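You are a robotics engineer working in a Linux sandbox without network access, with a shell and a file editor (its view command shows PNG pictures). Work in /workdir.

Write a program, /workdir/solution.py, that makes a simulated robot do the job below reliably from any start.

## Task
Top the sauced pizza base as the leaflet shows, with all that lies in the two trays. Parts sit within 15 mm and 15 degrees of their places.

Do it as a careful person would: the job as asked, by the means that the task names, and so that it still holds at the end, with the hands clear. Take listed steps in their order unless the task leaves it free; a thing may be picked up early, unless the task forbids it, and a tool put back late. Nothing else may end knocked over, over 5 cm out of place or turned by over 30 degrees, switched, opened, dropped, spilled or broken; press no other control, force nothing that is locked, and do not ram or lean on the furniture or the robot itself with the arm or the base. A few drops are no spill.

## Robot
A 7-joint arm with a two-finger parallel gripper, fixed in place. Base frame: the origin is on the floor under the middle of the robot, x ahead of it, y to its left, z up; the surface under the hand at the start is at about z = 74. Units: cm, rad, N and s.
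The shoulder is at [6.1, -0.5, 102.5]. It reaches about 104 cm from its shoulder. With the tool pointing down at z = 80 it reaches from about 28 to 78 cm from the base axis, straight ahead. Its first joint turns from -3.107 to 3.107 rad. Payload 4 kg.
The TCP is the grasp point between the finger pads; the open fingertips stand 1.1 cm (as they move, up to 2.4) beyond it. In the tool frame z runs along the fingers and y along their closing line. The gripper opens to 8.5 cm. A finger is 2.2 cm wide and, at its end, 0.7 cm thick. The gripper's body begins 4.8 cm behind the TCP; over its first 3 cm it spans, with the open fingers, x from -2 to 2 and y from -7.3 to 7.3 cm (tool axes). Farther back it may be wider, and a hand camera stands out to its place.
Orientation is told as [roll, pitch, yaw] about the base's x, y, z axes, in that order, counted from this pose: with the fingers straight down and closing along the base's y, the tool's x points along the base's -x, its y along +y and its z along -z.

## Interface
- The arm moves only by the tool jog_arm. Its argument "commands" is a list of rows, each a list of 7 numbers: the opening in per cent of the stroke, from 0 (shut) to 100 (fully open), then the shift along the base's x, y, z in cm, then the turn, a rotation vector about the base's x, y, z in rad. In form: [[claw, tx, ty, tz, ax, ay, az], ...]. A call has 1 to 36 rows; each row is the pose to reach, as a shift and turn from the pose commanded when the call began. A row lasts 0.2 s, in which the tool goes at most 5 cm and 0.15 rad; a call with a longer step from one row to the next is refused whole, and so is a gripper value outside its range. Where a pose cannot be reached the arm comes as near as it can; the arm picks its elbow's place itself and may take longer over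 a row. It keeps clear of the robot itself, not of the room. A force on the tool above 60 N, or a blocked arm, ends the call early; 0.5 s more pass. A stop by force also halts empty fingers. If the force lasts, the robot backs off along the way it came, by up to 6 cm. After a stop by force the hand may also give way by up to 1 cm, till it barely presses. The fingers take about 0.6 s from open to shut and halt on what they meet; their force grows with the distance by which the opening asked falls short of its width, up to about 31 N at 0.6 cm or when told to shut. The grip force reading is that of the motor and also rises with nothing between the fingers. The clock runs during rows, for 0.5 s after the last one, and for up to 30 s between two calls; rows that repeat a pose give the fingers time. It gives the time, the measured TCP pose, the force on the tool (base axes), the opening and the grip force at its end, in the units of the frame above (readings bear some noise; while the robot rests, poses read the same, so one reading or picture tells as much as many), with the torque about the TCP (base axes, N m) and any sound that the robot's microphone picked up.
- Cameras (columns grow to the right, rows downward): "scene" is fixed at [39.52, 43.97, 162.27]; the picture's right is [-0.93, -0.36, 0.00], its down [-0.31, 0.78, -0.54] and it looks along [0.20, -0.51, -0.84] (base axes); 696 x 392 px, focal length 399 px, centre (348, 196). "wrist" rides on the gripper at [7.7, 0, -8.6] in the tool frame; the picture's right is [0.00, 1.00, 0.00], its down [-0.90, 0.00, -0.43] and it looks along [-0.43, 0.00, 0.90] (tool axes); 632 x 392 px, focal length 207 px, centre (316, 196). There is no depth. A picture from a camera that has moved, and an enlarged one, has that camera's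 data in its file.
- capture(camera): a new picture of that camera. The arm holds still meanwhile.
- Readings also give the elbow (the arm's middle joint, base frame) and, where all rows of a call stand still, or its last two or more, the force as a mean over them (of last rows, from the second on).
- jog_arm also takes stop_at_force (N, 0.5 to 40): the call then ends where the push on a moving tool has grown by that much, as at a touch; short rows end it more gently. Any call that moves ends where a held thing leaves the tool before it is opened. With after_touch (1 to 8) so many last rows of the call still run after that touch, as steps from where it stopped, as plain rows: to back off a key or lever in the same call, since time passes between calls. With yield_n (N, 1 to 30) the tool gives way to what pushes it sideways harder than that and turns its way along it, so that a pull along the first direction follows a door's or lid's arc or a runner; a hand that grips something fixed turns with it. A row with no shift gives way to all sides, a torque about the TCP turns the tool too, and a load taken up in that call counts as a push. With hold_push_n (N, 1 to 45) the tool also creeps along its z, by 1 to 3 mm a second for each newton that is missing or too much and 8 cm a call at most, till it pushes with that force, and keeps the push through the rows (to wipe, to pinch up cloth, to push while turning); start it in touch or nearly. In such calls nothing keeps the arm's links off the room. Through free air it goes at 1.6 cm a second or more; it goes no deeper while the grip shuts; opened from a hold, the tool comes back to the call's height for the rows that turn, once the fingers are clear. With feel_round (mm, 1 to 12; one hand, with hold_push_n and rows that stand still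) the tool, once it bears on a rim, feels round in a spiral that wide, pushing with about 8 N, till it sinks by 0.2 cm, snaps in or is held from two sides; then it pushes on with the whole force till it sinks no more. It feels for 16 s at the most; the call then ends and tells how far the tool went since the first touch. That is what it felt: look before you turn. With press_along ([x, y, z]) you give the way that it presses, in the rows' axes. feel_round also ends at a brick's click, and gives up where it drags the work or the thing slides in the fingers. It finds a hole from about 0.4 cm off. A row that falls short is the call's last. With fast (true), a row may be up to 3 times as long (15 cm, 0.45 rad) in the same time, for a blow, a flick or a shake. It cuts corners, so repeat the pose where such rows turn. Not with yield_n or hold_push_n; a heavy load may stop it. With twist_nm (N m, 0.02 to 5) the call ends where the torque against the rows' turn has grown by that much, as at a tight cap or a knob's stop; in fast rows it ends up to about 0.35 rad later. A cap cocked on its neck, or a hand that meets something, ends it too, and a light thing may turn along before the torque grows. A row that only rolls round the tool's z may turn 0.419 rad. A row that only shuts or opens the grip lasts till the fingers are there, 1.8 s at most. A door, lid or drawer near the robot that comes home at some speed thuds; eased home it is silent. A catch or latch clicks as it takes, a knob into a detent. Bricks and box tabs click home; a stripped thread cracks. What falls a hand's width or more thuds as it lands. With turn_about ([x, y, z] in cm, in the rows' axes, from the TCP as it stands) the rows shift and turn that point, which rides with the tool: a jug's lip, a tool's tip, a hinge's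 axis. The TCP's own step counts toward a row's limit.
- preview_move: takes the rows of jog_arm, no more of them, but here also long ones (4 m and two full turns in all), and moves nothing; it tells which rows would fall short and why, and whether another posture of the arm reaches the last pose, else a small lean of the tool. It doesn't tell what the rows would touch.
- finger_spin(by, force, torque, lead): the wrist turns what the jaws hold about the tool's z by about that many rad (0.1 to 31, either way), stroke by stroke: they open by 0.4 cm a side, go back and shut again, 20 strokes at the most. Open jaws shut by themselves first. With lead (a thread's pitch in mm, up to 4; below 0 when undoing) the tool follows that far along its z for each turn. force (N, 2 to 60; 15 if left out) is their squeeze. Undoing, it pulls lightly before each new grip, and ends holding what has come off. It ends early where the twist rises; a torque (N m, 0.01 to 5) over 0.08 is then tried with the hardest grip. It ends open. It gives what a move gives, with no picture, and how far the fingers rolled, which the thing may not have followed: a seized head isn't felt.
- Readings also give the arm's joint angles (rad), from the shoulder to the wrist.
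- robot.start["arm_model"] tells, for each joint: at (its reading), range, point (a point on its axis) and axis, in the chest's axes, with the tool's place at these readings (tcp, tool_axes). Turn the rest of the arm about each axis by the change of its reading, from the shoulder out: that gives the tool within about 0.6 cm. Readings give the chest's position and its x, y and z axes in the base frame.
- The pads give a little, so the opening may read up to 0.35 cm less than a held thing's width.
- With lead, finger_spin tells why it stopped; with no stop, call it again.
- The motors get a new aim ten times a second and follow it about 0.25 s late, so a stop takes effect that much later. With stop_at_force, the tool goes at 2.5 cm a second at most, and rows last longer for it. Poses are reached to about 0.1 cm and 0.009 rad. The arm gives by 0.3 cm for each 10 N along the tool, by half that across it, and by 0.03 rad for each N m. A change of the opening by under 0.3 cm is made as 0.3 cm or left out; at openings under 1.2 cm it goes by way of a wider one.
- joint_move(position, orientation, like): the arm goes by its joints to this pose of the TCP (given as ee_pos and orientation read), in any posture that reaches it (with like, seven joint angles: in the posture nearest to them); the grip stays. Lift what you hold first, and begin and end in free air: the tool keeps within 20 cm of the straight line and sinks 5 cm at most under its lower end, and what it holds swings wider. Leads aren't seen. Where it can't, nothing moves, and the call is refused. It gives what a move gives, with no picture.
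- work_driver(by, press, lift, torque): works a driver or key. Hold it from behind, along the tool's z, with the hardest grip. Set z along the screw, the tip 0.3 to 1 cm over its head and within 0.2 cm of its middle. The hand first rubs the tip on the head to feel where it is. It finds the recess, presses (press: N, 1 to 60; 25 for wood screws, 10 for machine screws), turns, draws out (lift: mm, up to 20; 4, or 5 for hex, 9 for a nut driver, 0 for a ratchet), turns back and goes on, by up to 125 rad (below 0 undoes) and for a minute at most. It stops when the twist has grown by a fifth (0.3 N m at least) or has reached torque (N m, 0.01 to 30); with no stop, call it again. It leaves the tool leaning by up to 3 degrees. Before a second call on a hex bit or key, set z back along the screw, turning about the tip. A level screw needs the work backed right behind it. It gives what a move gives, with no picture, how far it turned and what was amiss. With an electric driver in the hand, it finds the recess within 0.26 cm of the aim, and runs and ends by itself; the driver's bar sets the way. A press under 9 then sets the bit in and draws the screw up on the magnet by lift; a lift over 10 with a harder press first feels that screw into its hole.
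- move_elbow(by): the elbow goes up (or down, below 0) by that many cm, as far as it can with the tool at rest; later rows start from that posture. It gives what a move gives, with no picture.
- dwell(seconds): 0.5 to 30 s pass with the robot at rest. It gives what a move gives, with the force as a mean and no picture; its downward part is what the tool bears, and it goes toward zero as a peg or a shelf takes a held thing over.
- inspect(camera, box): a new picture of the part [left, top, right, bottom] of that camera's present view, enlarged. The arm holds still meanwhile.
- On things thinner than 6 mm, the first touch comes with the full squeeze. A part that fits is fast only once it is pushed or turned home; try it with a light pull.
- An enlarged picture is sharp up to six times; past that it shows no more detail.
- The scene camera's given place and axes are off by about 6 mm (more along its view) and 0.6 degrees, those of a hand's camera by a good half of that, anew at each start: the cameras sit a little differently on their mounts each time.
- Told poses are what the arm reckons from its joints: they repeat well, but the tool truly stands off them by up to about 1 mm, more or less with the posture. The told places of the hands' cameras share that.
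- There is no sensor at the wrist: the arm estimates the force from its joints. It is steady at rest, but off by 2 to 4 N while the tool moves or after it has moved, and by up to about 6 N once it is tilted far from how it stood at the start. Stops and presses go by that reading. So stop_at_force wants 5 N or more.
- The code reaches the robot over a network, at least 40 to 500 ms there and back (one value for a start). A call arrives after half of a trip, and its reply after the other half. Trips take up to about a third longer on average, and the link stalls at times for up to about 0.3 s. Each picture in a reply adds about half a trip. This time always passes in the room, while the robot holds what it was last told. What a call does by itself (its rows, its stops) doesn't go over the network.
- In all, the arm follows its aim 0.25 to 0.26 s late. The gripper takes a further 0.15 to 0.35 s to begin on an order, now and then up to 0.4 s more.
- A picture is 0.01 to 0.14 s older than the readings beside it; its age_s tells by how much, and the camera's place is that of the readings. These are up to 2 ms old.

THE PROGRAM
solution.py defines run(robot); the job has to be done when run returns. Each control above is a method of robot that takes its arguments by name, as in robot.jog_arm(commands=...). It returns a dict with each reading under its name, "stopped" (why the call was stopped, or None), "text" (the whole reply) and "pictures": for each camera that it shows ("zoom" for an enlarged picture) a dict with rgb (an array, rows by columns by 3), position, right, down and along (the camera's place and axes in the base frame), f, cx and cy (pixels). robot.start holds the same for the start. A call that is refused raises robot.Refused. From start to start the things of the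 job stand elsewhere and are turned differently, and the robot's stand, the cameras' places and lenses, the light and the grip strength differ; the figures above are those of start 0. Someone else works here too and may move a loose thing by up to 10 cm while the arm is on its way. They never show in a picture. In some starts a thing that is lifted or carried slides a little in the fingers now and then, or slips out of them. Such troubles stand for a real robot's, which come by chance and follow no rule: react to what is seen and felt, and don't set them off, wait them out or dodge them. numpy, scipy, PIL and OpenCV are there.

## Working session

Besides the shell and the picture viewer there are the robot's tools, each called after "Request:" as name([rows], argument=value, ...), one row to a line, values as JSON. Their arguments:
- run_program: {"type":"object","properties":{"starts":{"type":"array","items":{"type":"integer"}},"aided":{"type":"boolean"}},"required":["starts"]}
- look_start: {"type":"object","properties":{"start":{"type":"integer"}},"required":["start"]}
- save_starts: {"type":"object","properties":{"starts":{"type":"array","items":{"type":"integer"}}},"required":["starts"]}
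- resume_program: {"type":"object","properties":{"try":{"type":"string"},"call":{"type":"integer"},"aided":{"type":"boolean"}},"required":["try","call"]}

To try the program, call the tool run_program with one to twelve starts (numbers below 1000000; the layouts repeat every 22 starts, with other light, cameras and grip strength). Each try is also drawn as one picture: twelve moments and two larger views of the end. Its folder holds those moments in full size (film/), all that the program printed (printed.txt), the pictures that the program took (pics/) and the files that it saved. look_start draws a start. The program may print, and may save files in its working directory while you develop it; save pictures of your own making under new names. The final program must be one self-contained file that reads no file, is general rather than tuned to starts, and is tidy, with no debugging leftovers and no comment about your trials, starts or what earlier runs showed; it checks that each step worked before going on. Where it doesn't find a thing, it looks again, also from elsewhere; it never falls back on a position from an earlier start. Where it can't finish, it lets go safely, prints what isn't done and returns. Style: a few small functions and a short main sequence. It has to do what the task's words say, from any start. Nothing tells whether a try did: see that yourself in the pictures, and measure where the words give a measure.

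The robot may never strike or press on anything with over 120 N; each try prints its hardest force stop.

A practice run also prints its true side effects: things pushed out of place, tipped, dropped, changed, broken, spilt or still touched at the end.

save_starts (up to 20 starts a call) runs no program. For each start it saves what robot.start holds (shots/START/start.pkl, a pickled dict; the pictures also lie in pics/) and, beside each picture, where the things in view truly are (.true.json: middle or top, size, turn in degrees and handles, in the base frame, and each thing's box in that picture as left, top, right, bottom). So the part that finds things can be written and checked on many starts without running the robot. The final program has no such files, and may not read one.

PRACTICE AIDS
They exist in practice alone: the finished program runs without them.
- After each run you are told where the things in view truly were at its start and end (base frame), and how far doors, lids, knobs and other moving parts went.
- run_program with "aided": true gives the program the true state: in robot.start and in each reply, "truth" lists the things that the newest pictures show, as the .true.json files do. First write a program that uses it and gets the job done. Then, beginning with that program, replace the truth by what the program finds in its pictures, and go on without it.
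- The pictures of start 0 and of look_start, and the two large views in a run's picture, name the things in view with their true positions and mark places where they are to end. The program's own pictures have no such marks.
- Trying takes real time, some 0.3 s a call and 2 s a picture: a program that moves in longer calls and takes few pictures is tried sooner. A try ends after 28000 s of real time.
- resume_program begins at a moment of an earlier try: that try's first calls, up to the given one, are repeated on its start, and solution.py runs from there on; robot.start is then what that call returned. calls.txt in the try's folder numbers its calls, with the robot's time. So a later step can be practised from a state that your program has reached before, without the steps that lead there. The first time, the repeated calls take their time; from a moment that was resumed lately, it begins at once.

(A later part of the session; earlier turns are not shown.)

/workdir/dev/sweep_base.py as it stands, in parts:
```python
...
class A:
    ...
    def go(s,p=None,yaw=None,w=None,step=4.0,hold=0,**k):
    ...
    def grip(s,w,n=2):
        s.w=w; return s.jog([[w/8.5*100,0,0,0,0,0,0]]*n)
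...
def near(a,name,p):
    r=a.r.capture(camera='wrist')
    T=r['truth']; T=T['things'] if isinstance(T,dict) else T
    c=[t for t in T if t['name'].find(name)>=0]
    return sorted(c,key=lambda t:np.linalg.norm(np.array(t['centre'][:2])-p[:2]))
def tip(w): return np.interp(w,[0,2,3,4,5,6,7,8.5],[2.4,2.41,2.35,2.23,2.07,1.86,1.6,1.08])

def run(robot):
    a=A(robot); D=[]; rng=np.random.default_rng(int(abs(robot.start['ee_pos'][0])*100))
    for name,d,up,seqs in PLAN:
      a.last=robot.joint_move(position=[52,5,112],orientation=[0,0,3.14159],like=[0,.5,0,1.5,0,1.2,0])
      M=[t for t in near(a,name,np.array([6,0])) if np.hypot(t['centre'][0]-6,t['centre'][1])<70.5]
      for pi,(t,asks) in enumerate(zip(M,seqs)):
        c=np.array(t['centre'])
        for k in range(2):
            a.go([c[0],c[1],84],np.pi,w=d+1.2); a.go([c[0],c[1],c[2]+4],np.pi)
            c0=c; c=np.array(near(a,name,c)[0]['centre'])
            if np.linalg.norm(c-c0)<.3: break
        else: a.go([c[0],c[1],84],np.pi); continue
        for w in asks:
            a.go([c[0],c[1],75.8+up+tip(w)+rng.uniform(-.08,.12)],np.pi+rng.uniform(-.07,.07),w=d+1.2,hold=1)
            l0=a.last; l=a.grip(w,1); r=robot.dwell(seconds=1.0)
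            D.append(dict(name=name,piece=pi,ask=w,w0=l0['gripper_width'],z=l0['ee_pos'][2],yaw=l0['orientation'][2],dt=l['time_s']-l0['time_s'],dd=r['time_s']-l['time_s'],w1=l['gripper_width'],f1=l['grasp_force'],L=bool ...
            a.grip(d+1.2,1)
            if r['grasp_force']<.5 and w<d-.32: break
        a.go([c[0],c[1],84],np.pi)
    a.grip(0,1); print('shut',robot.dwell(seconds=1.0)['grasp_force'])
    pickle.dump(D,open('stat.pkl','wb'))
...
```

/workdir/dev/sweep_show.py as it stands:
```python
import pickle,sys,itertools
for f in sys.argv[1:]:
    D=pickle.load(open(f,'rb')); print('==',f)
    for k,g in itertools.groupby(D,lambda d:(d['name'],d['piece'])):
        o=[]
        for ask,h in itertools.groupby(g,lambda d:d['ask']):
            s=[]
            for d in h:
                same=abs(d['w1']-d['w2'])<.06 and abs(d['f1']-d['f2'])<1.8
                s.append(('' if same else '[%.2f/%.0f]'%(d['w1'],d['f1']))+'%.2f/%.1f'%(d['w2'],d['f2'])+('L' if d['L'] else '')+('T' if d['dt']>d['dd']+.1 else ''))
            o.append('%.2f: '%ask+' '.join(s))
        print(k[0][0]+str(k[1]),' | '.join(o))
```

```bash
cd /workdir && python dev/sweep_show.py runs/023_start7/stat.pkl runs/023_start28/stat.pkl runs/023_start8/stat.pkl | cut -c1-700
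```

```text
== runs/023_start7/stat.pkl
m0 3.55: 3.53/0.2 3.53/0.0 3.53/0.0 | 3.50: 3.53/0.0 3.53/0.1 3.56/0.6 | 3.45: 3.47/1.0 3.47/0.8 3.53/0.7 | 3.40: 3.44/1.2 3.47/1.9 3.44/2.1 | 3.35: 3.39/2.1 3.33/0.0LT 3.33/0.0 | 3.30: 3.33/0.0 3.33/0.1 3.33/0.0 | 3.25: 3.25/0.1
m1 3.55: 3.56/0.3 3.56/0.0 3.56/0.1 | 3.50: 3.56/0.0 3.56/0.1 3.56/0.1 | 3.45: 3.47/1.6 3.47/0.7 3.53/0.4 | 3.40: 3.47/1.4 3.47/1.2 3.44/1.8 | 3.35: 3.39/2.2 3.39/0.1LT 3.39/0.0 | 3.30: 3.28/0.0 3.28/0.0 3.28/0.0 | 3.25: 3.28/0.1
m2 3.55: 3.61/0.0 3.61/0.1 3.61/0.0 | 3.50: 3.53/0.5 3.53/0.0 3.53/0.0 | 3.45: 3.53/0.3 3.47/1.6 3.47/0.1 | 3.40: 3.39/1.5 3.47/1.8 3.47/1.1 | 3.35: 3.44/1.7 3.44/0.0 3.39/2.0 | 3.30: 3.39/3.8 3.36/0.0LT 3.36/0.1 | 3.25: 3.25/0.0
m3 3.00: [2.80/28]3.05/0.0
m4 3.05: [3.19/14]3.05/0.1
s0 3.05: 3.05/0.0 3.05/0.0 3.05/0.2 | 3.00: 2.97/0.3 2.97/0.0 2.97/0.2 | 2.95: 3.00/0.2 2.97/0.1 2.97/0.0 | 2.90: 2.91/0.9 2.97/0.9 2.97/0.1 | 2.85: 2.91/1.7 2.91/0.8 2.91/0.5 | 2.80: 2.80/5.1 2.80/4.4 2.88/1.0 | 2.75: 2.80/6.0 2.83/3.4 2.80/0.0LT | 2.70: 2.69/0.1
s1 3.05: 3.08/0.1 3.08/0.0 3.08/0.1 | 3.00: 3.00/0.0 3.00/0.1 3.00/0.1 | 2.95: 3.00/0.1 3.00/0.2 3.00/0.1 | 2.90: 2.91/0.4 2.91/1.1 2.97/0.6 | 2.85: 2.91/1.6 2.91/0.8 2.91/1.2 | 2.80: 2.88/2.1 2.88/1.1 2.88/2.5 | 2.75: 2.83/2.9 2.88/4.6 [3.08/0]2.80/0.0LT | 2.70: 2.69/0.1
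o0 2.10: 2.07/0.1T 2.07/0.0 2.07/0.1 | 2.05: 2.07/0.1 2.07/0.1 2.07/0.1 | 2.00: 2.04/1.4 2.07/0.9 2.04/2.5 | 1.95: 1.99/2.8 2.04/1.7 1.99/2.4 | 1.90: 1.99/3.7 1.99/3.8 1.99/4.0 | 1.85: 1.93/6.3 1.93/6.8 1.93/7.0 | 1.80: 1.93/5.0 1.88/6.8 1.93/5.0
== runs/023_start28/stat.pkl
m0 3.55: 3.52/0.0 3.55/0.9 3.52/0.0 | 3.50: 3.52/0.0 3.52/0.1 3.55/0.2 | 3.45: 3.52/1.9 3.52/1.0 3.48/1.7 | 3.40: 3.45/1.6 3.48/2.1T 3.45/1.8 | 3.35: 3.45/2.5 3.45/2.0 [3.73/0]3.35/0.9LT | 3.30: 3.40/0.1 3.35/2.2 3.35/0.7 | 3.25: 3.33/1.4 3.35/3.0 3.33/2.5 | 3.20: 3.33/3.0 3.33/2.3 3.33/2.8 | 3.15: 3.33/2.4 3.33/3.2 [3.25/9]3.27/2.0
m1 3.55: 3.55/0.0 3.55/0.1 3.55/0.0 | 3.50: 3.48/0.0 3.52/1.1 3.52/0.1 | 3.45: 3.52/0.8 3.48/1.1 3.52/1.1 | 3.40: 3.48/1.6 3.45/2.3 3.48/0.7 | 3.35: 3.45/2.0 3.45/2.3 [3.25/0]3.45/0.9LT | 3.30: 3.40/1.9 3.33/2.0 3.35/1.0 | 3.25: 3.35/2.0 3.35/1.9 3.35/3.0 | 3.20: 3.35/2.2 3.35/2.8 3.35/2.3 | 3.15: 3.33/4.0 3.27/3.2 3.33/3.7
m2 3.55: 3.60/0.1 3.60/0.1 3.60/0.1 | 3.50: 3.52/0.1 3.52/0.0 3.52/0.2 | 3.45: 3.52/1.8 3.52/1.1 3.52/0.0 | 3.40: 3.45/0.9 3.48/0.8 3.48/1.9 | 3.35: 3.45/1.8 3.40/2.3 [3.25/22]3.35/0.2 | 3.30: 3.33/1.4 3.35/0.3 3.35/0.6 | 3.25: 3.35/1.1 3.33/1.4 3.35/2.1 | 3.20: 3.33/2.3 3.33/2.6 3.27/2.0 | 3.15: 3.27/2.0 3.33/3.0 3.33/2.2
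m3 3.00: 3.35/8.3 3.33/6.8 3.33/5.7 3.35/7.3 3.35/6.9 3.33/6.8 3.35/7.4 3.35/8.0 3.33/7.6 3.33/7.2 | 2.90: 3.33/10.4 3.33/10.0T 3.33/9.2 3.27/10.2 3.33/8.5 [3.33/10]3.27/10.4 3.33/8.6 3.33/8.4
m4 3.05: 3.27/5.5 3.35/6.8 3.35/5.8 3.35/7.2 3.35/7.6 3.35/6.0 3.33/4.8 3.35/5.7 3.35/7.2 3.33/5.5 | 2.95: 3.33/7.3 3.33/8.5 3.27/6.9 3.35/10.2 3.33/7.7 3.27/7.4 3.27/8.5 3.27/8.2
s0 3.05: 3.12/0.0 3.12/0.0 3.12/0.2 | 3.00: 3.00/0.0 3.00/0.1 3.00/0.1 | 2.95: 3.00/0.1 3.00/0.0 3.00/0.0 | 2.90: 2.92/0.2 2.95/0.5 2.95/0.1 | 2.85: 2.92/1.3 [3.15/0]2.92/0.3LT 2.88/1.4 | 2.80: 2.88/1.9 2.88/0.9 2.88/1.7 | 2.75: 2.85/2.6 2.88/2.6 2.85/2.7 | 2.70: 2.85/2.3 2.85/2.9 2.85/2.7
s1 3.05: 3.08/0.1 3.08/0.0 3.08/0.1 | 3.00: 3.00/0.0 3.00/0.1 3.00/0.0 | 2.95: 3.00/0.0 3.00/0.1 3.00/0.1 | 2.90: 2.95/1.2 2.92/0.2 2.95/0.0 | 2.85: 2.92/1.3 2.95/0.6 2.92/1.8 | 2.80: 2.92/2.3 2.92/2.3 2.88/2.2 | 2.75: 2.92/3.0 2.88/2.5 2.92/2.6 | 2.70: 2.88/2.7 2.88/3.2 2.88/3.2
o0 2.10: 2.12/0.1 2.12/0.1 2.12/0.1 | 2.05: 2.08/1.0 2.08/0.4 2.08/0.1 | 2.00: 2.05/1.7 2.08/1.2 2.05/1.3 | 1.95: 2.05/2.0 2.05/2.1 2.00/2.5 | 1.90: 2.00/2.5 2.00/2.6 2.00/2.0 | 1.85: 2.00/2.8 2.00/2.8 2.00/4.2T | 1.80: 1.95/5.5 2.00/3.3 2.00/4.4
== runs/023_start8/stat.pkl
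m0 3.55: 3.53/0.0 3.53/0.2 3.53/0.0 | 3.50: 3.53/0.0 3.53/0.0 3.53/0.0 | 3.45: 3.49/0.5 3.53/1.3 3.53/0.1 | 3.40: 3.49/2.7 3.49/0.7 3.49/2.3 | 3.35: 3.46/2.2 3.46/2.6 3.35/0.0LT | 3.30: 3.28/0.0 3.28/0.1 3.28/0.1 | 3.25: 3.28/0.1
m1 3.55: 3.56/0.1 3.56/0.1 3.60/0.2 | 3.50: 3.49/0.3 3.53/0.7 3.53/0.7 | 3.45: 3.53/1.7 3.53/1.0 3.53/0.3 | 3.40: 3.49/1.9 3.49/0.5 3.49/2.3 | 3.35: 3.38/1.7 [3.24/29]3.38/0.0 3.38/0.1 | 3.30: 3.31/0.5 3.31/0.0 3.31/0.1 | 3.25: 3.28/0.1
m2 3.55: 3.60/0.1 3.60/0.1 3.60/0.1 | 3.50: 3.53/0.5 3.53/0.0 3.53/0.1 | 3.45: 3.49/1.4 3.49/0.1 3.53/0.6 | 3.40: 3.46/1.2 [3.20/28]3.35/0.5 3.35/0.1 | 3.35: 3.35/0.1 3.35/0.1 3.35/0.0 | 3.30: 3.31/1.2 3.31/1.3 3.31/0.3 | 3.25: 3.28/0.9 3.31/1.4 3.31/0.1
m3 3.00: 3.28/9.6 3.28/13.2 3.31/13.1T 3.28/9.7T 3.28/10.5 3.31/10.2T 3.28/10.8 3.28/10.0T 3.31/13.4T 3.28/12.3T | 2.90: 3.24/13.5T 3.24/15.4 3.24/12.2 3.24/15.1 3.24/12.7T 3.24/12.0T 3.20/12.0T 3.20/13.4
m4 3.05: 3.31/12.5 3.31/10.4 3.31/7.4 3.31/8.0 3.28/9.8 3.28/9.4 3.31/7.9 3.28/9.4 3.35/11.4T 3.28/6.0 | 2.95: 3.24/13.5 3.24/13.1 3.28/13.5T 3.20/10.6T 3.17/8.4 3.17/9.5 3.20/10.0 3.20/8.2T
s0 3.05: 3.10/0.0 3.10/0.0 3.10/0.1 | 3.00: 2.99/0.0 2.99/0.1 2.99/0.0 | 2.95: 2.99/0.0 2.99/0.0 2.99/0.0 | 2.90: 2.92/0.3 2.95/0.5 2.92/0.0 | 2.85: 2.92/1.9 2.92/0.8 2.92/2.0 | 2.80: 2.88/2.1 2.84/4.3 2.92/1.2 | 2.75: [3.13/0]2.74/0.0LT 2.74/0.0 2.74/0.0 | 2.70: 2.74/0.2
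s1 3.05: 3.02/0.2 3.02/0.0 3.02/0.0 | 3.00: 3.02/0.0 3.02/0.1 3.02/0.0 | 2.95: 2.95/0.2 2.92/0.1 2.95/0.3 | 2.90: 2.95/0.7 2.92/1.4 2.92/1.0 | 2.85: 2.88/1.0 2.92/0.8 2.92/1.1 | 2.80: 2.88/1.3 2.84/0.1LT 2.84/0.0 | 2.75: 2.77/0.1 2.77/0.0 2.74/0.0 | 2.70: 2.74/0.1
o0 2.10: 2.12/0.0 2.12/0.0 2.12/0.1 | 2.05: 2.09/1.0 2.09/0.9 2.09/0.3 | 2.00: 2.05/1.8 2.09/1.0 2.05/2.0 | 1.95: 2.02/2.3 1.94/0.1LT 1.94/0.0 | 1.90: 1.87/0.0 1.87/0.1 1.87/0.1 | 1.85: 1.87/0.0 1.87/0.0 1.87/0.2 | 1.80: 1.76/0.1 1.76/0.0 1.76/0.0
```

```bash
cd /workdir && python - <<'E'
src=open('dev/sweep_base.py').read()
head=src[:src.index('def run(robot):')]
open('dev/exp_head.py','w').write(head)
E
cat > dev/expB.py <<'E'
def rd(l): return (l['gripper_width'],l['grasp_force'],bool(l['stopped']))
def settle(a,name,c,d):
    for k in range(3):
        a.go([c[0],c[1],84],np.pi,w=d+1.2); a.go([c[0],c[1],c[2]+4],np.pi)
        c0=c; c=np.array(near(a,name,c)[0]['centre'])
        if np.linalg.norm(c-c0)<.3: return c
    return None
def run(robot):
    a=A(robot); D=[]; rng=np.random.default_rng(1); info={}
    a.last=robot.joint_move(position=[52,5,112],orientation=[0,0,3.14159],like=[0,.5,0,1.5,0,1.2,0])
    info['shut']=[]; info['free']=[]
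    for k in range(2):
        a.grip(3,1); a.grip(0,1); info['shut'].append(robot.dwell(seconds=1.0)['grasp_force'])
    for k in range(6):
        a.grip(4.8,1); t0=a.last['time_s']; a.grip(3.45,1); t1=a.last['time_s']; r=robot.dwell(seconds=1.0); info['free'].append((round(t1-t0,2),round(r['time_s']-t1,2),r['gripper_width']))
    for name,d,up,seqs in PLAN:
      a.last=robot.joint_move(position=[52,5,112],orientation=[0,0,3.14159],like=[0,.5,0,1.5,0,1.2,0])
      M=[t for t in near(a,name,np.array([6,0])) if np.hypot(t['centre'][0]-6,t['centre'][1])<70.5]
      for pi,(t,asks) in enumerate(zip(M,seqs)):
        c=settle(a,name,np.array(t['centre']),d)
        if c is None: a.go([*a.p[:2],84],np.pi); continue
        for w in asks:
            z=75.8+up+tip(w)
            a.go([c[0],c[1],z+rng.uniform(-.05,.1)],np.pi+rng.uniform(-.07,.07),w=d+1.2,hold=1)
            l0=a.last; l=a.grip(w,1); r=robot.dwell(seconds=1.0)
            e=dict(name=name,piece=pi,ask=w,dt=l['time_s']-l0['time_s'],dd=r['time_s']-l['time_s'],R=[rd(l),rd(r)])
            if w>d-.3:
                p=a.p
                e['R'].append(rd(a.go(p+[0,0,3.6],step=.8)))
                e['R'].append(rd(a.go(p+[-6,0,3.6],step=2)))
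                e['R'].append(rd(a.go(p+[0,0,3.6],step=2)))
                tt=near(a,name,c)[0]; e['dz']=round(tt['centre'][2]-c[2],2)
                e['R'].append(rd(a.go(p+[0,0,.1],step=.8)))
                c2=np.array(tt['centre']); 
                if np.linalg.norm(c2[:2]-c[:2])>.5: D.append(e); a.grip(d+1.2,1); break
                c[:2]=c2[:2]
            D.append(e)
            a.grip(d+1.2,1)
            if r['grasp_force']<.5 and w<d-.32: break
        a.go([*a.p[:2],84],np.pi)
    pickle.dump((info,D),open('stat.pkl','wb'))
PLAN=[('mozz',3.6,.25,[[3.0]*2,[3.45]*4,[3.0]*2,[3.5]*4,[3.45]*4]),
      ('saus',3.05,.7,[[2.45]*2,[2.87]*3]),('oli',2.1,.25,[[2.02]*4+[1.7]*2])]
E
cat dev/exp_head.py dev/expB.py > solution.py
cat > dev/showB.py <<'E'
import pickle,sys,itertools
for f in sys.argv[1:]:
    info,D=pickle.load(open(f,'rb')); print('==',f,info['shut'],' '.join('%.2f/%.2f'%(a-b,w) for a,b,w in info['free']))
    for k,g in itertools.groupby(D,lambda d:(d['name'],d['piece'],d['ask'])):
        o=[]
        for d in g:
            R=d['R']; s=[]; last=None
            for w,F,L in R:
                if last is None or abs(w-last[0])>.07 or abs(F-last[1])>1.2 or L: s.append('%.2f/%.1f%s'%(w,F,'L' if L else '')); last=(w,F)
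            o.append('>'.join(s)+('T' if d['dt']>d['dd']+.1 else '')+('' if 'dz' not in d else '^' if d['dz']>3.2 else '(%.1f)'%d['dz']))
        print(' ',k[0][0]+str(k[1]),k[2],' '.join(o))
E
```

```text
(no output)
```

Request:
run_program(starts=[7,30,50,51,52,46,68,72,73,74,90,94], aided=true)

```text
start 7: the program ran to its end; ended at 307 s after 258 calls; force stops 0; side effects: pz curd broken; pz curd broken; pz olive broken; picture: runs/027_start7/film.png
truly, at the start (base frame, cm): thick tomato slice middle [49.6, 23.2, 76.3], turned -90.0 degrees; thick tomato slice middle [49.6, 31.8, 76.3], turned -67.0 degrees; thick tomato slice middle [58.0, 23.2, 76.3], turned -44.0 degrees; thick tomato slice middle [58.0, 31.8, 76.3], turned -21.0 degrees; thick tomato slice middle [66.4, 23.2, 76.3], turned 2.0 degrees; mozzarella slice middle [50.0, -19.1, 76.4], turned -90.0 degrees; mozzarella slice middle [50.0, -25.5, 76.4], turned -90.0 degrees; mozzarella slice middle [50.0, -31.9, 76.4], turned -90.0 degrees; mozzarella slice middle [58.0, -19.1, 76.4], turned -90.0 degrees; mozzarella slice middle [58.0, -25.5, 76.4], turned -90.0 degrees; sausage ball middle [58.0, -31.9, 77.1], turned -90.0 degrees; sausage ball middle [66.0, -19.1, 77.1], turned -20.0 degrees; sausage ball middle [66.0, -25.5, 77.1], turned 50.0 degrees; sausage ball middle [66.0, -31.9, 77.1], turned 120.0 degrees; olive half middle [66.4, 31.8, 76.4], turned -90.0 degrees; topping tray middle [58.0, 27.5, 76.0], turned -90.0 degrees
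truly, at the end (base frame, cm): thick tomato slice middle [49.6, 23.2, 76.3], turned -90.0 degrees; thick tomato slice middle [49.6, 31.8, 76.3], turned -67.0 degrees; thick tomato slice middle [58.0, 23.2, 76.3], turned -44.0 degrees; thick tomato slice middle [58.0, 31.8, 76.3], turned -21.0 degrees; thick tomato slice middle [66.4, 23.2, 76.3], turned 2.0 degrees; mozzarella slice middle [50.0, -19.1, 76.4], turned -90.0 degrees; mozzarella slice middle [50.0, -25.6, 76.4], turned -90.0 degrees; mozzarella slice middle [50.0, -31.9, 76.4], turned -90.0 degrees; mozzarella slice middle [58.0, -19.0, 76.4], turned -90.0 degrees; mozzarella slice middle [57.9, -25.6, 76.4], turned -90.0 degrees; sausage ball middle [58.0, -31.9, 77.1], turned -90.0 degrees; sausage ball middle [66.0, -18.9, 77.1], turned -18.0 degrees; sausage ball middle [66.0, -25.5, 77.1], turned 50.0 degrees; sausage ball middle [66.0, -31.9, 77.1], turned 120.0 degrees; olive half middle [66.9, 31.4, 76.4], turned -92.0 degrees; topping tray middle [58.0, 27.5, 76.0], turned -90.0 degrees

start 30: the program ran to its end; ended at 360 s after 266 calls; force stops 0; side effects: none; picture: runs/027_start30/film.png
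truly, at the start (base frame, cm): thick tomato slice middle [49.6, 23.2, 76.3], turned -90.0 degrees; thick tomato slice middle [49.6, 31.8, 76.3], turned -67.0 degrees; thick tomato slice middle [58.0, 23.2, 76.3], turned -44.0 degrees; thick tomato slice middle [58.0, 31.8, 76.3], turned -21.0 degrees; thick tomato slice middle [66.4, 23.2, 76.3], turned 2.0 degrees; mozzarella slice middle [50.0, -19.1, 76.4], turned -90.0 degrees; mozzarella slice middle [50.0, -25.5, 76.4], turned -90.0 degrees; mozzarella slice middle [50.0, -31.9, 76.4], turned -90.0 degrees; mozzarella slice middle [58.0, -19.1, 76.4], turned -90.0 degrees; mozzarella slice middle [58.0, -25.5, 76.4], turned -90.0 degrees; sausage ball middle [58.0, -31.9, 77.1], turned -90.0 degrees; sausage ball middle [66.0, -19.1, 77.1], turned -20.0 degrees; sausage ball middle [66.0, -25.5, 77.1], turned 50.0 degrees; sausage ball middle [66.0, -31.9, 77.1], turned 120.0 degrees; olive half middle [66.4, 31.8, 76.4], turned -90.0 degrees; topping tray middle [58.0, 27.5, 76.0], turned -90.0 degrees
truly, at the end (base frame, cm): thick tomato slice middle [49.6, 23.2, 76.3], turned -90.0 degrees; thick tomato slice middle [49.6, 31.8, 76.3], turned -67.0 degrees; thick tomato slice middle [58.0, 23.2, 76.3], turned -44.0 degrees; thick tomato slice middle [58.0, 31.8, 76.3], turned -21.0 degrees; thick tomato slice middle [66.4, 23.2, 76.3], turned 2.0 degrees; mozzarella slice middle [49.8, -19.1, 76.4], turned -90.0 degrees; mozzarella slice middle [50.0, -25.5, 76.4], turned -89.0 degrees; mozzarella slice middle [50.0, -31.9, 76.4], turned -90.0 degrees; mozzarella slice middle [58.0, -19.2, 76.4], turned -91.0 degrees; mozzarella slice middle [57.9, -25.6, 76.4], turned -90.0 degrees; sausage ball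 middle [58.0, -31.9, 77.1], turned -89.0 degrees; sausage ball middle [66.0, -19.3, 77.1], turned -19.0 degrees; sausage ball middle [66.0, -25.5, 77.1], turned 50.0 degrees; sausage ball middle [66.0, -31.9, 77.1], turned 120.0 degrees; olive half middle [66.5, 31.6, 76.4], turned -91.0 degrees; topping tray middle [58.0, 27.5, 76.0], turned -90.0 degrees

start 50: the program ran to its end; ended at 322 s after 266 calls; force stops 0; side effects: none; picture: runs/027_start50/film.png
truly, at the start (base frame, cm): thick tomato slice middle [49.6, 18.2, 76.3], turned -90.0 degrees; thick tomato slice middle [49.6, 26.8, 76.3], turned -67.0 degrees; thick tomato slice middle [58.0, 18.2, 76.3], turned -44.0 degrees; thick tomato slice middle [58.0, 26.8, 76.3], turned -21.0 degrees; thick tomato slice middle [66.4, 18.2, 76.3], turned 2.0 degrees; mozzarella slice middle [50.0, -24.1, 76.4], turned -90.0 degrees; mozzarella slice middle [50.0, -30.5, 76.4], turned -90.0 degrees; mozzarella slice middle [50.0, -36.9, 76.4], turned -90.0 degrees; mozzarella slice middle [58.0, -24.1, 76.4], turned -90.0 degrees; mozzarella slice middle [58.0, -30.5, 76.4], turned -90.0 degrees; sausage ball middle [58.0, -36.9, 77.1], turned -90.0 degrees; sausage ball middle [66.0, -24.1, 77.1], turned -20.0 degrees; sausage ball middle [66.0, -30.5, 77.1], turned 50.0 degrees; sausage ball middle [66.0, -36.9, 77.1], turned 120.0 degrees; olive half middle [66.4, 26.8, 76.4], turned -90.0 degrees; topping tray middle [58.0, 22.5, 76.0], turned -90.0 degrees
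truly, at the end (base frame, cm): thick tomato slice middle [49.6, 18.2, 76.3], turned -90.0 degrees; thick tomato slice middle [49.6, 26.8, 76.3], turned -67.0 degrees; thick tomato slice middle [58.0, 18.2, 76.3], turned -44.0 degrees; thick tomato slice middle [58.0, 26.8, 76.3], turned -21.0 degrees; thick tomato slice middle [66.4, 18.2, 76.3], turned 2.0 degrees; mozzarella slice middle [50.0, -24.1, 76.4], turned -90.0 degrees; mozzarella slice middle [50.0, -30.4, 76.4], turned -90.0 degrees; mozzarella slice middle [50.0, -36.6, 76.4], turned -89.0 degrees; mozzarella slice middle [58.0, -24.1, 76.4], turned -90.0 degrees; mozzarella slice middle [58.1, -30.6, 76.4], turned -90.0 degrees; sausage ball middle [58.0, -37.0, 77.1], turned -88.0 degrees; sausage ball middle [66.2, -24.2, 77.1], turned -20.0 degrees; sausage ball middle [66.0, -30.5, 77.1], turned 50.0 degrees; sausage ball middle [66.0, -36.9, 77.1], turned 120.0 degrees; olive half middle [66.5, 26.6, 76.4], turned -91.0 degrees; topping tray middle [58.0, 22.5, 76.0], turned -90.0 degrees

start 51: the program ran to its end; ended at 314 s after 266 calls; force stops 0; side effects: none; picture: runs/027_start51/film.png
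truly, at the start (base frame, cm): thick tomato slice middle [49.6, 23.2, 76.3], turned -90.0 degrees; thick tomato slice middle [49.6, 31.8, 76.3], turned -67.0 degrees; thick tomato slice middle [58.0, 23.2, 76.3], turned -44.0 degrees; thick tomato slice middle [58.0, 31.8, 76.3], turned -21.0 degrees; thick tomato slice middle [66.4, 23.2, 76.3], turned 2.0 degrees; mozzarella slice middle [50.0, -19.1, 76.4], turned -90.0 degrees; mozzarella slice middle [50.0, -25.5, 76.4], turned -90.0 degrees; mozzarella slice middle [50.0, -31.9, 76.4], turned -90.0 degrees; mozzarella slice middle [58.0, -19.1, 76.4], turned -90.0 degrees; mozzarella slice middle [58.0, -25.5, 76.4], turned -90.0 degrees; sausage ball middle [58.0, -31.9, 77.1], turned -90.0 degrees; sausage ball middle [66.0, -19.1, 77.1], turned -20.0 degrees; sausage ball middle [66.0, -25.5, 77.1], turned 50.0 degrees; sausage ball middle [66.0, -31.9, 77.1], turned 120.0 degrees; olive half middle [66.4, 31.8, 76.4], turned -90.0 degrees; topping tray middle [58.0, 27.5, 76.0], turned -90.0 degrees
truly, at the end (base frame, cm): thick tomato slice middle [49.6, 23.2, 76.3], turned -90.0 degrees; thick tomato slice middle [49.6, 31.8, 76.3], turned -67.0 degrees; thick tomato slice middle [58.0, 23.2, 76.3], turned -44.0 degrees; thick tomato slice middle [58.0, 31.8, 76.3], turned -21.0 degrees; thick tomato slice middle [66.4, 23.2, 76.3], turned 2.0 degrees; mozzarella slice middle [50.0, -19.2, 76.4], turned -90.0 degrees; mozzarella slice middle [49.9, -25.6, 76.4], turned -90.0 degrees; mozzarella slice middle [50.0, -31.9, 76.4], turned -90.0 degrees; mozzarella slice middle [57.9, -19.1, 76.4], turned -90.0 degrees; mozzarella slice middle [58.0, -25.3, 76.4], turned -90.0 degrees; sausage ball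 middle [58.0, -31.9, 77.1], turned -89.0 degrees; sausage ball middle [66.1, -19.2, 77.1], turned -18.0 degrees; sausage ball middle [66.0, -25.5, 77.1], turned 50.0 degrees; sausage ball middle [66.0, -31.9, 77.1], turned 120.0 degrees; olive half middle [66.6, 31.7, 76.4], turned -91.0 degrees; topping tray middle [58.0, 27.5, 76.0], turned -90.0 degrees

start 52: the program ran to its end; ended at 383 s after 266 calls; force stops 0; side effects: none; picture: runs/027_start52/film.png
truly, at the start (base frame, cm): thick tomato slice middle [49.6, 23.2, 76.3], turned -90.0 degrees; thick tomato slice middle [49.6, 31.8, 76.3], turned -67.0 degrees; thick tomato slice middle [58.0, 23.2, 76.3], turned -44.0 degrees; thick tomato slice middle [58.0, 31.8, 76.3], turned -21.0 degrees; thick tomato slice middle [66.4, 23.2, 76.3], turned 2.0 degrees; mozzarella slice middle [50.0, -19.1, 76.4], turned -90.0 degrees; mozzarella slice middle [50.0, -25.5, 76.4], turned -90.0 degrees; mozzarella slice middle [50.0, -31.9, 76.4], turned -90.0 degrees; mozzarella slice middle [58.0, -19.1, 76.4], turned -90.0 degrees; mozzarella slice middle [58.0, -25.5, 76.4], turned -90.0 degrees; sausage ball middle [58.0, -31.9, 77.1], turned -90.0 degrees; sausage ball middle [66.0, -19.1, 77.1], turned -20.0 degrees; sausage ball middle [66.0, -25.5, 77.1], turned 50.0 degrees; sausage ball middle [66.0, -31.9, 77.1], turned 120.0 degrees; olive half middle [66.4, 31.8, 76.4], turned -90.0 degrees; topping tray middle [58.0, 27.5, 76.0], turned -90.0 degrees
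truly, at the end (base frame, cm): thick tomato slice middle [49.6, 23.2, 76.3], turned -90.0 degrees; thick tomato slice middle [49.6, 31.8, 76.3], turned -67.0 degrees; thick tomato slice middle [58.0, 23.2, 76.3], turned -44.0 degrees; thick tomato slice middle [58.0, 31.8, 76.3], turned -21.0 degrees; thick tomato slice middle [66.4, 23.2, 76.3], turned 2.0 degrees; mozzarella slice middle [50.0, -19.1, 76.4], turned -90.0 degrees; mozzarella slice middle [58.0, -18.9, 76.4], turned -90.0 degrees; sausage ball middle [66.1, -19.1, 77.1], turned -19.0 degrees; sausage ball middle [66.0, -25.5, 77.1], turned 50.0 degrees; olive half middle [66.4, 31.7, 76.4], turned -90.0 degrees; topping tray middle [58.0, 27.5, 76.0], turned -90.0 degrees; pizza leaflet middle [85.9, 13.1, 87.3], turned -91.0 degrees; sauced pizza base middle [58.0, 1.0, 76.5], turned -90.0 degrees; small pizza screen middle [58.0, 1.0, 75.6], turned -90.0 degrees; topping board middle [58.0, 1.0, 74.7], turned -90.0 degrees

start 46: the program ran to its end; ended at 427 s after 266 calls; force stops 0; side effects: pz curd broken; picture: runs/027_start46/film.png
truly, at the start (base frame, cm): thick tomato slice middle [49.6, 18.2, 76.3], turned -90.0 degrees; thick tomato slice middle [49.6, 26.8, 76.3], turned -67.0 degrees; thick tomato slice middle [58.0, 18.2, 76.3], turned -44.0 degrees; thick tomato slice middle [58.0, 26.8, 76.3], turned -21.0 degrees; thick tomato slice middle [66.4, 18.2, 76.3], turned 2.0 degrees; mozzarella slice middle [50.0, -24.1, 76.4], turned -90.0 degrees; mozzarella slice middle [50.0, -30.5, 76.4], turned -90.0 degrees; mozzarella slice middle [50.0, -36.9, 76.4], turned -90.0 degrees; mozzarella slice middle [58.0, -24.1, 76.4], turned -90.0 degrees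; mozzarella slice middle [58.0, -30.5, 76.4], turned -90.0 degrees; sausage ball middle [58.0, -36.9, 77.1], turned -90.0 degrees; sausage ball middle [66.0, -24.1, 77.1], turned -20.0 degrees; sausage ball middle [66.0, -30.5, 77.1], turned 50.0 degrees; sausage ball middle [66.0, -36.9, 77.1], turned 120.0 degrees; olive half middle [66.4, 26.8, 76.4], turned -90.0 degrees; sauced pizza base middle [58.0, -4.0, 76.5], turned -90.0 degrees
truly, at the end (base frame, cm): thick tomato slice middle [49.6, 18.2, 76.3], turned -90.0 degrees; thick tomato slice middle [49.6, 26.8, 76.3], turned -67.0 degrees; thick tomato slice middle [58.0, 18.2, 76.3], turned -44.0 degrees; thick tomato slice middle [58.0, 26.8, 76.3], turned -21.0 degrees; thick tomato slice middle [66.4, 18.2, 76.3], turned 2.0 degrees; sausage ball middle [66.0, -23.9, 77.1], turned -19.0 degrees; sausage ball middle [66.0, -30.5, 77.1], turned 50.0 degrees; olive half middle [66.9, 26.8, 76.4], turned -90.0 degrees; topping tray middle [58.0, 22.5, 76.0], turned -90.0 degrees; sauced pizza base middle [58.0, -4.0, 76.5], turned -90.0 degrees; small pizza screen middle [58.0, -4.0, 75.6], turned -90.0 degrees; topping board middle [58.0, -4.0, 74.7], turned -90.0 degrees; pizza leaflet middle [86.4, -13.1, 87.3], turned -86.0 degrees

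start 68: the program ran to its end; ended at 318 s after 266 calls; force stops 0; side effects: none; picture: runs/027_start68/film.png
truly, at the start (base frame, cm): thick tomato slice middle [49.6, 18.2, 76.3], turned -90.0 degrees; thick tomato slice middle [49.6, 26.8, 76.3], turned -67.0 degrees; thick tomato slice middle [58.0, 18.2, 76.3], turned -44.0 degrees; thick tomato slice middle [58.0, 26.8, 76.3], turned -21.0 degrees; thick tomato slice middle [66.4, 18.2, 76.3], turned 2.0 degrees; mozzarella slice middle [50.0, -24.1, 76.4], turned -90.0 degrees; mozzarella slice middle [50.0, -30.5, 76.4], turned -90.0 degrees; mozzarella slice middle [50.0, -36.9, 76.4], turned -90.0 degrees; mozzarella slice middle [58.0, -24.1, 76.4], turned -90.0 degrees; mozzarella slice middle [58.0, -30.5, 76.4], turned -90.0 degrees; sausage ball middle [58.0, -36.9, 77.1], turned -90.0 degrees; sausage ball middle [66.0, -24.1, 77.1], turned -20.0 degrees; sausage ball middle [66.0, -30.5, 77.1], turned 50.0 degrees; sausage ball middle [66.0, -36.9, 77.1], turned 120.0 degrees; olive half middle [66.4, 26.8, 76.4], turned -90.0 degrees; topping tray middle [58.0, 22.5, 76.0], turned -90.0 degrees
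truly, at the end (base frame, cm): thick tomato slice middle [49.6, 18.2, 76.3], turned -90.0 degrees; thick tomato slice middle [49.6, 26.8, 76.3], turned -67.0 degrees; thick tomato slice middle [58.0, 18.2, 76.3], turned -44.0 degrees; thick tomato slice middle [58.0, 26.8, 76.3], turned -21.0 degrees; thick tomato slice middle [66.4, 18.2, 76.3], turned 2.0 degrees; mozzarella slice middle [50.0, -24.1, 76.4], turned -90.0 degrees; mozzarella slice middle [49.9, -30.6, 76.4], turned -90.0 degrees; mozzarella slice middle [50.0, -37.0, 76.4], turned -91.0 degrees; mozzarella slice middle [58.0, -24.1, 76.4], turned -90.0 degrees; mozzarella slice middle [57.9, -30.5, 76.4], turned -90.0 degrees; sausage ball middle [58.0, -37.0, 77.1], turned -88.0 degrees; sausage ball middle [65.9, -23.9, 77.1], turned -18.0 degrees; sausage ball middle [66.0, -30.5, 77.1], turned 50.0 degrees; sausage ball middle [66.0, -36.9, 77.1], turned 120.0 degrees; olive half middle [66.5, 26.7, 76.4], turned -91.0 degrees; topping tray middle [58.0, 22.5, 76.0], turned -90.0 degrees

start 72: the program ran to its end; ended at 375 s after 275 calls; force stops 0; side effects: none; picture: runs/027_start72/film.png
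truly, at the start (base frame, cm): thick tomato slice middle [49.6, 18.2, 76.3], turned -90.0 degrees; thick tomato slice middle [49.6, 26.8, 76.3], turned -67.0 degrees; thick tomato slice middle [58.0, 18.2, 76.3], turned -44.0 degrees; thick tomato slice middle [58.0, 26.8, 76.3], turned -21.0 degrees; thick tomato slice middle [66.4, 18.2, 76.3], turned 2.0 degrees; mozzarella slice middle [50.0, -24.1, 76.4], turned -90.0 degrees; mozzarella slice middle [50.0, -30.5, 76.4], turned -90.0 degrees; mozzarella slice middle [50.0, -36.9, 76.4], turned -90.0 degrees; mozzarella slice middle [58.0, -24.1, 76.4], turned -90.0 degrees; mozzarella slice middle [58.0, -30.5, 76.4], turned -90.0 degrees; sausage ball middle [58.0, -36.9, 77.1], turned -90.0 degrees; sausage ball middle [66.0, -24.1, 77.1], turned -20.0 degrees; sausage ball middle [66.0, -30.5, 77.1], turned 50.0 degrees; sausage ball middle [66.0, -36.9, 77.1], turned 120.0 degrees; olive half middle [66.4, 26.8, 76.4], turned -90.0 degrees; topping tray middle [58.0, 22.5, 76.0], turned -90.0 degrees
truly, at the end (base frame, cm): thick tomato slice middle [49.6, 18.2, 76.3], turned -90.0 degrees; thick tomato slice middle [49.6, 26.8, 76.3], turned -67.0 degrees; thick tomato slice middle [58.0, 18.2, 76.3], turned -44.0 degrees; thick tomato slice middle [58.0, 26.8, 76.3], turned -21.0 degrees; thick tomato slice middle [66.4, 18.2, 76.3], turned 2.0 degrees; mozzarella slice middle [50.1, -24.7, 76.4], turned -89.0 degrees; mozzarella slice middle [49.9, -30.1, 76.4], turned -90.0 degrees; mozzarella slice middle [47.5, -38.5, 76.4], turned -88.0 degrees; mozzarella slice middle [58.1, -24.6, 76.4], turned -89.0 degrees; mozzarella slice middle [58.3, -30.9, 76.4], turned -88.0 degrees; sausage ball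 middle [58.4, -37.4, 77.1], turned -87.0 degrees; sausage ball middle [65.9, -24.2, 77.1], turned -17.0 degrees; sausage ball middle [66.2, -30.7, 77.1], turned 51.0 degrees; sausage ball middle [66.4, -37.1, 77.1], turned 121.0 degrees; olive half middle [66.4, 26.9, 76.4], turned -90.0 degrees; topping tray middle [58.0, 22.5, 76.0], turned -90.0 degrees

start 73: the program ran to its end; ended at 327 s after 266 calls; force stops 0; side effects: none; picture: runs/027_start73/film.png
truly, at the start (base frame, cm): thick tomato slice middle [49.6, 23.2, 76.3], turned -90.0 degrees; thick tomato slice middle [49.6, 31.8, 76.3], turned -67.0 degrees; thick tomato slice middle [58.0, 23.2, 76.3], turned -44.0 degrees; thick tomato slice middle [58.0, 31.8, 76.3], turned -21.0 degrees; thick tomato slice middle [66.4, 23.2, 76.3], turned 2.0 degrees; mozzarella slice middle [50.0, -19.1, 76.4], turned -90.0 degrees; mozzarella slice middle [50.0, -25.5, 76.4], turned -90.0 degrees; mozzarella slice middle [50.0, -31.9, 76.4], turned -90.0 degrees; mozzarella slice middle [58.0, -19.1, 76.4], turned -90.0 degrees; mozzarella slice middle [58.0, -25.5, 76.4], turned -90.0 degrees; sausage ball middle [58.0, -31.9, 77.1], turned -90.0 degrees; sausage ball middle [66.0, -19.1, 77.1], turned -20.0 degrees; sausage ball middle [66.0, -25.5, 77.1], turned 50.0 degrees; sausage ball middle [66.0, -31.9, 77.1], turned 120.0 degrees; olive half middle [66.4, 31.8, 76.4], turned -90.0 degrees; topping tray middle [58.0, -25.5, 76.0], turned -90.0 degrees
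truly, at the end (base frame, cm): thick tomato slice middle [49.6, 23.2, 76.3], turned -90.0 degrees; thick tomato slice middle [49.6, 31.8, 76.3], turned -67.0 degrees; thick tomato slice middle [58.0, 23.2, 76.3], turned -44.0 degrees; thick tomato slice middle [58.0, 31.8, 76.3], turned -21.0 degrees; thick tomato slice middle [66.4, 23.2, 76.3], turned 2.0 degrees; sausage ball middle [66.1, -19.1, 77.1], turned -18.0 degrees; sausage ball middle [66.0, -25.5, 77.1], turned 50.0 degrees; sausage ball middle [66.0, -31.9, 77.1], turned 120.0 degrees; olive half middle [66.3, 31.3, 76.4], turned -90.0 degrees; topping tray middle [58.0, 27.5, 76.0], turned -90.0 degrees; sauced pizza base middle [58.0, 1.0, 76.5], turned -90.0 degrees; small pizza screen middle [58.0, 1.0, 75.6], turned -90.0 degrees; topping board middle [58.0, 1.0, 74.7], turned -90.0 degrees; pizza leaflet middle [86.4, -8.0, 87.3], turned -86.0 degrees

start 74: the program ran to its end; ended at 398 s after 266 calls; force stops 0; side effects: none; picture: runs/027_start74/film.png
truly, at the start (base frame, cm): thick tomato slice middle [49.6, 23.2, 76.3], turned -90.0 degrees; thick tomato slice middle [49.6, 31.8, 76.3], turned -67.0 degrees; thick tomato slice middle [58.0, 23.2, 76.3], turned -44.0 degrees; thick tomato slice middle [58.0, 31.8, 76.3], turned -21.0 degrees; thick tomato slice middle [66.4, 23.2, 76.3], turned 2.0 degrees; mozzarella slice middle [50.0, -19.1, 76.4], turned -90.0 degrees; mozzarella slice middle [50.0, -25.5, 76.4], turned -90.0 degrees; mozzarella slice middle [50.0, -31.9, 76.4], turned -90.0 degrees; mozzarella slice middle [58.0, -19.1, 76.4], turned -90.0 degrees; mozzarella slice middle [58.0, -25.5, 76.4], turned -90.0 degrees; sausage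 ball middle [58.0, -31.9, 77.1], turned -90.0 degrees; sausage ball middle [66.0, -19.1, 77.1], turned -20.0 degrees; sausage ball middle [66.0, -25.5, 77.1], turned 50.0 degrees; sausage ball middle [66.0, -31.9, 77.1], turned 120.0 degrees; olive half middle [66.4, 31.8, 76.4], turned -90.0 degrees; sauced pizza base middle [58.0, 1.0, 76.5], turned -90.0 degrees
truly, at the end (base frame, cm): thick tomato slice middle [49.6, 23.2, 76.3], turned -90.0 degrees; thick tomato slice middle [49.6, 31.8, 76.3], turned -67.0 degrees; thick tomato slice middle [58.0, 23.2, 76.3], turned -44.0 degrees; thick tomato slice middle [58.0, 31.8, 76.3], turned -21.0 degrees; thick tomato slice middle [66.4, 23.2, 76.3], turned 2.0 degrees; mozzarella slice middle [50.0, -19.2, 76.4], turned -90.0 degrees; mozzarella slice middle [50.1, -25.4, 76.4], turned -90.0 degrees; mozzarella slice middle [50.0, -31.9, 76.4], turned -90.0 degrees; mozzarella slice middle [57.9, -19.0, 76.4], turned -90.0 degrees; mozzarella slice middle [58.1, -25.4, 76.4], turned -90.0 degrees; sausage ball middle [58.0, -31.8, 77.1], turned -88.0 degrees; sausage ball middle [66.3, -19.0, 77.1], turned -20.0 degrees; sausage ball middle [66.0, -25.5, 77.1], turned 50.0 degrees; sausage ball middle [66.0, -31.9, 77.1], turned 120.0 degrees; olive half middle [66.6, 31.6, 76.4], turned -90.0 degrees; topping tray middle [58.0, 27.5, 76.0], turned -90.0 degrees

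start 90: the program ran to its end; ended at 367 s after 269 calls; force stops 0; side effects: none; picture: runs/027_start90/film.png
truly, at the start (base frame, cm): thick tomato slice middle [49.6, 18.2, 76.3], turned -90.0 degrees; thick tomato slice middle [49.6, 26.8, 76.3], turned -67.0 degrees; thick tomato slice middle [58.0, 18.2, 76.3], turned -44.0 degrees; thick tomato slice middle [58.0, 26.8, 76.3], turned -21.0 degrees; thick tomato slice middle [66.4, 18.2, 76.3], turned 2.0 degrees; mozzarella slice middle [50.0, -24.1, 76.4], turned -90.0 degrees; mozzarella slice middle [50.0, -30.5, 76.4], turned -90.0 degrees; mozzarella slice middle [50.0, -36.9, 76.4], turned -90.0 degrees; mozzarella slice middle [58.0, -24.1, 76.4], turned -90.0 degrees; mozzarella slice middle [58.0, -30.5, 76.4], turned -90.0 degrees; sausage ball middle [58.0, -36.9, 77.1], turned -90.0 degrees; sausage ball middle [66.0, -24.1, 77.1], turned -20.0 degrees; sausage ball middle [66.0, -30.5, 77.1], turned 50.0 degrees; sausage ball middle [66.0, -36.9, 77.1], turned 120.0 degrees; olive half middle [66.4, 26.8, 76.4], turned -90.0 degrees; topping tray middle [58.0, 22.5, 76.0], turned -90.0 degrees
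truly, at the end (base frame, cm): thick tomato slice middle [49.6, 18.2, 76.3], turned -90.0 degrees; thick tomato slice middle [49.6, 26.8, 76.3], turned -67.0 degrees; thick tomato slice middle [58.0, 18.2, 76.3], turned -44.0 degrees; thick tomato slice middle [58.0, 26.8, 76.3], turned -21.0 degrees; thick tomato slice middle [66.4, 18.2, 76.3], turned 2.0 degrees; mozzarella slice middle [53.9, -27.4, 76.4], turned -89.0 degrees; mozzarella slice middle [49.9, -30.3, 76.4], turned -90.0 degrees; mozzarella slice middle [50.1, -36.7, 76.4], turned -90.0 degrees; mozzarella slice middle [58.0, -24.1, 76.4], turned -90.0 degrees; mozzarella slice middle [58.1, -30.7, 76.4], turned -91.0 degrees; sausage ball middle [58.0, -36.9, 77.1], turned -88.0 degrees; sausage ball middle [66.1, -24.0, 77.1], turned -17.0 degrees; sausage ball middle [66.0, -30.5, 77.1], turned 50.0 degrees; sausage ball middle [66.0, -36.9, 77.1], turned 120.0 degrees; olive half middle [66.5, 26.8, 76.4], turned -90.0 degrees; topping tray middle [58.0, 22.5, 76.0], turned -90.0 degrees

start 94: the program ran to its end; ended at 343 s after 248 calls; force stops 0; side effects: none; picture: runs/027_start94/film.png
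truly, at the start (base frame, cm): thick tomato slice middle [49.6, 18.2, 76.3], turned -90.0 degrees; thick tomato slice middle [49.6, 26.8, 76.3], turned -67.0 degrees; thick tomato slice middle [58.0, 18.2, 76.3], turned -44.0 degrees; thick tomato slice middle [58.0, 26.8, 76.3], turned -21.0 degrees; thick tomato slice middle [66.4, 18.2, 76.3], turned 2.0 degrees; mozzarella slice middle [50.0, -24.1, 76.4], turned -90.0 degrees; mozzarella slice middle [50.0, -30.5, 76.4], turned -90.0 degrees; mozzarella slice middle [50.0, -36.9, 76.4], turned -90.0 degrees; mozzarella slice middle [58.0, -24.1, 76.4], turned -90.0 degrees; mozzarella slice middle [58.0, -30.5, 76.4], turned -90.0 degrees; sausage ball middle [58.0, -36.9, 77.1], turned -90.0 degrees; sausage ball middle [66.0, -24.1, 77.1], turned -20.0 degrees; sausage ball middle [66.0, -30.5, 77.1], turned 50.0 degrees; sausage ball middle [66.0, -36.9, 77.1], turned 120.0 degrees; olive half middle [66.4, 26.8, 76.4], turned -90.0 degrees; topping tray middle [58.0, 22.5, 76.0], turned -90.0 degrees
truly, at the end (base frame, cm): thick tomato slice middle [49.6, 18.2, 76.3], turned -90.0 degrees; thick tomato slice middle [49.6, 26.8, 76.3], turned -67.0 degrees; thick tomato slice middle [58.0, 18.2, 76.3], turned -44.0 degrees; thick tomato slice middle [58.0, 26.8, 76.3], turned -21.0 degrees; thick tomato slice middle [66.4, 18.2, 76.3], turned 2.0 degrees; mozzarella slice middle [50.0, -24.0, 76.4], turned -90.0 degrees; mozzarella slice middle [49.9, -30.0, 76.4], turned -89.0 degrees; mozzarella slice middle [58.1, -24.0, 76.4], turned -90.0 degrees; mozzarella slice middle [57.9, -30.3, 76.4], turned -90.0 degrees; sausage ball middle [66.2, -23.8, 77.1], turned -17.0 degrees; sausage ball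 middle [66.0, -30.5, 77.1], turned 50.0 degrees; sausage ball middle [66.0, -36.9, 77.1], turned 120.0 degrees; olive half middle [66.3, 27.2, 76.4], turned -91.0 degrees; topping tray middle [58.0, 22.5, 76.0], turned -90.0 degrees; sauced pizza base middle [58.0, -4.0, 76.5], turned -90.0 degrees; small pizza screen middle [58.0, -4.0, 75.6], turned -90.0 degrees
```

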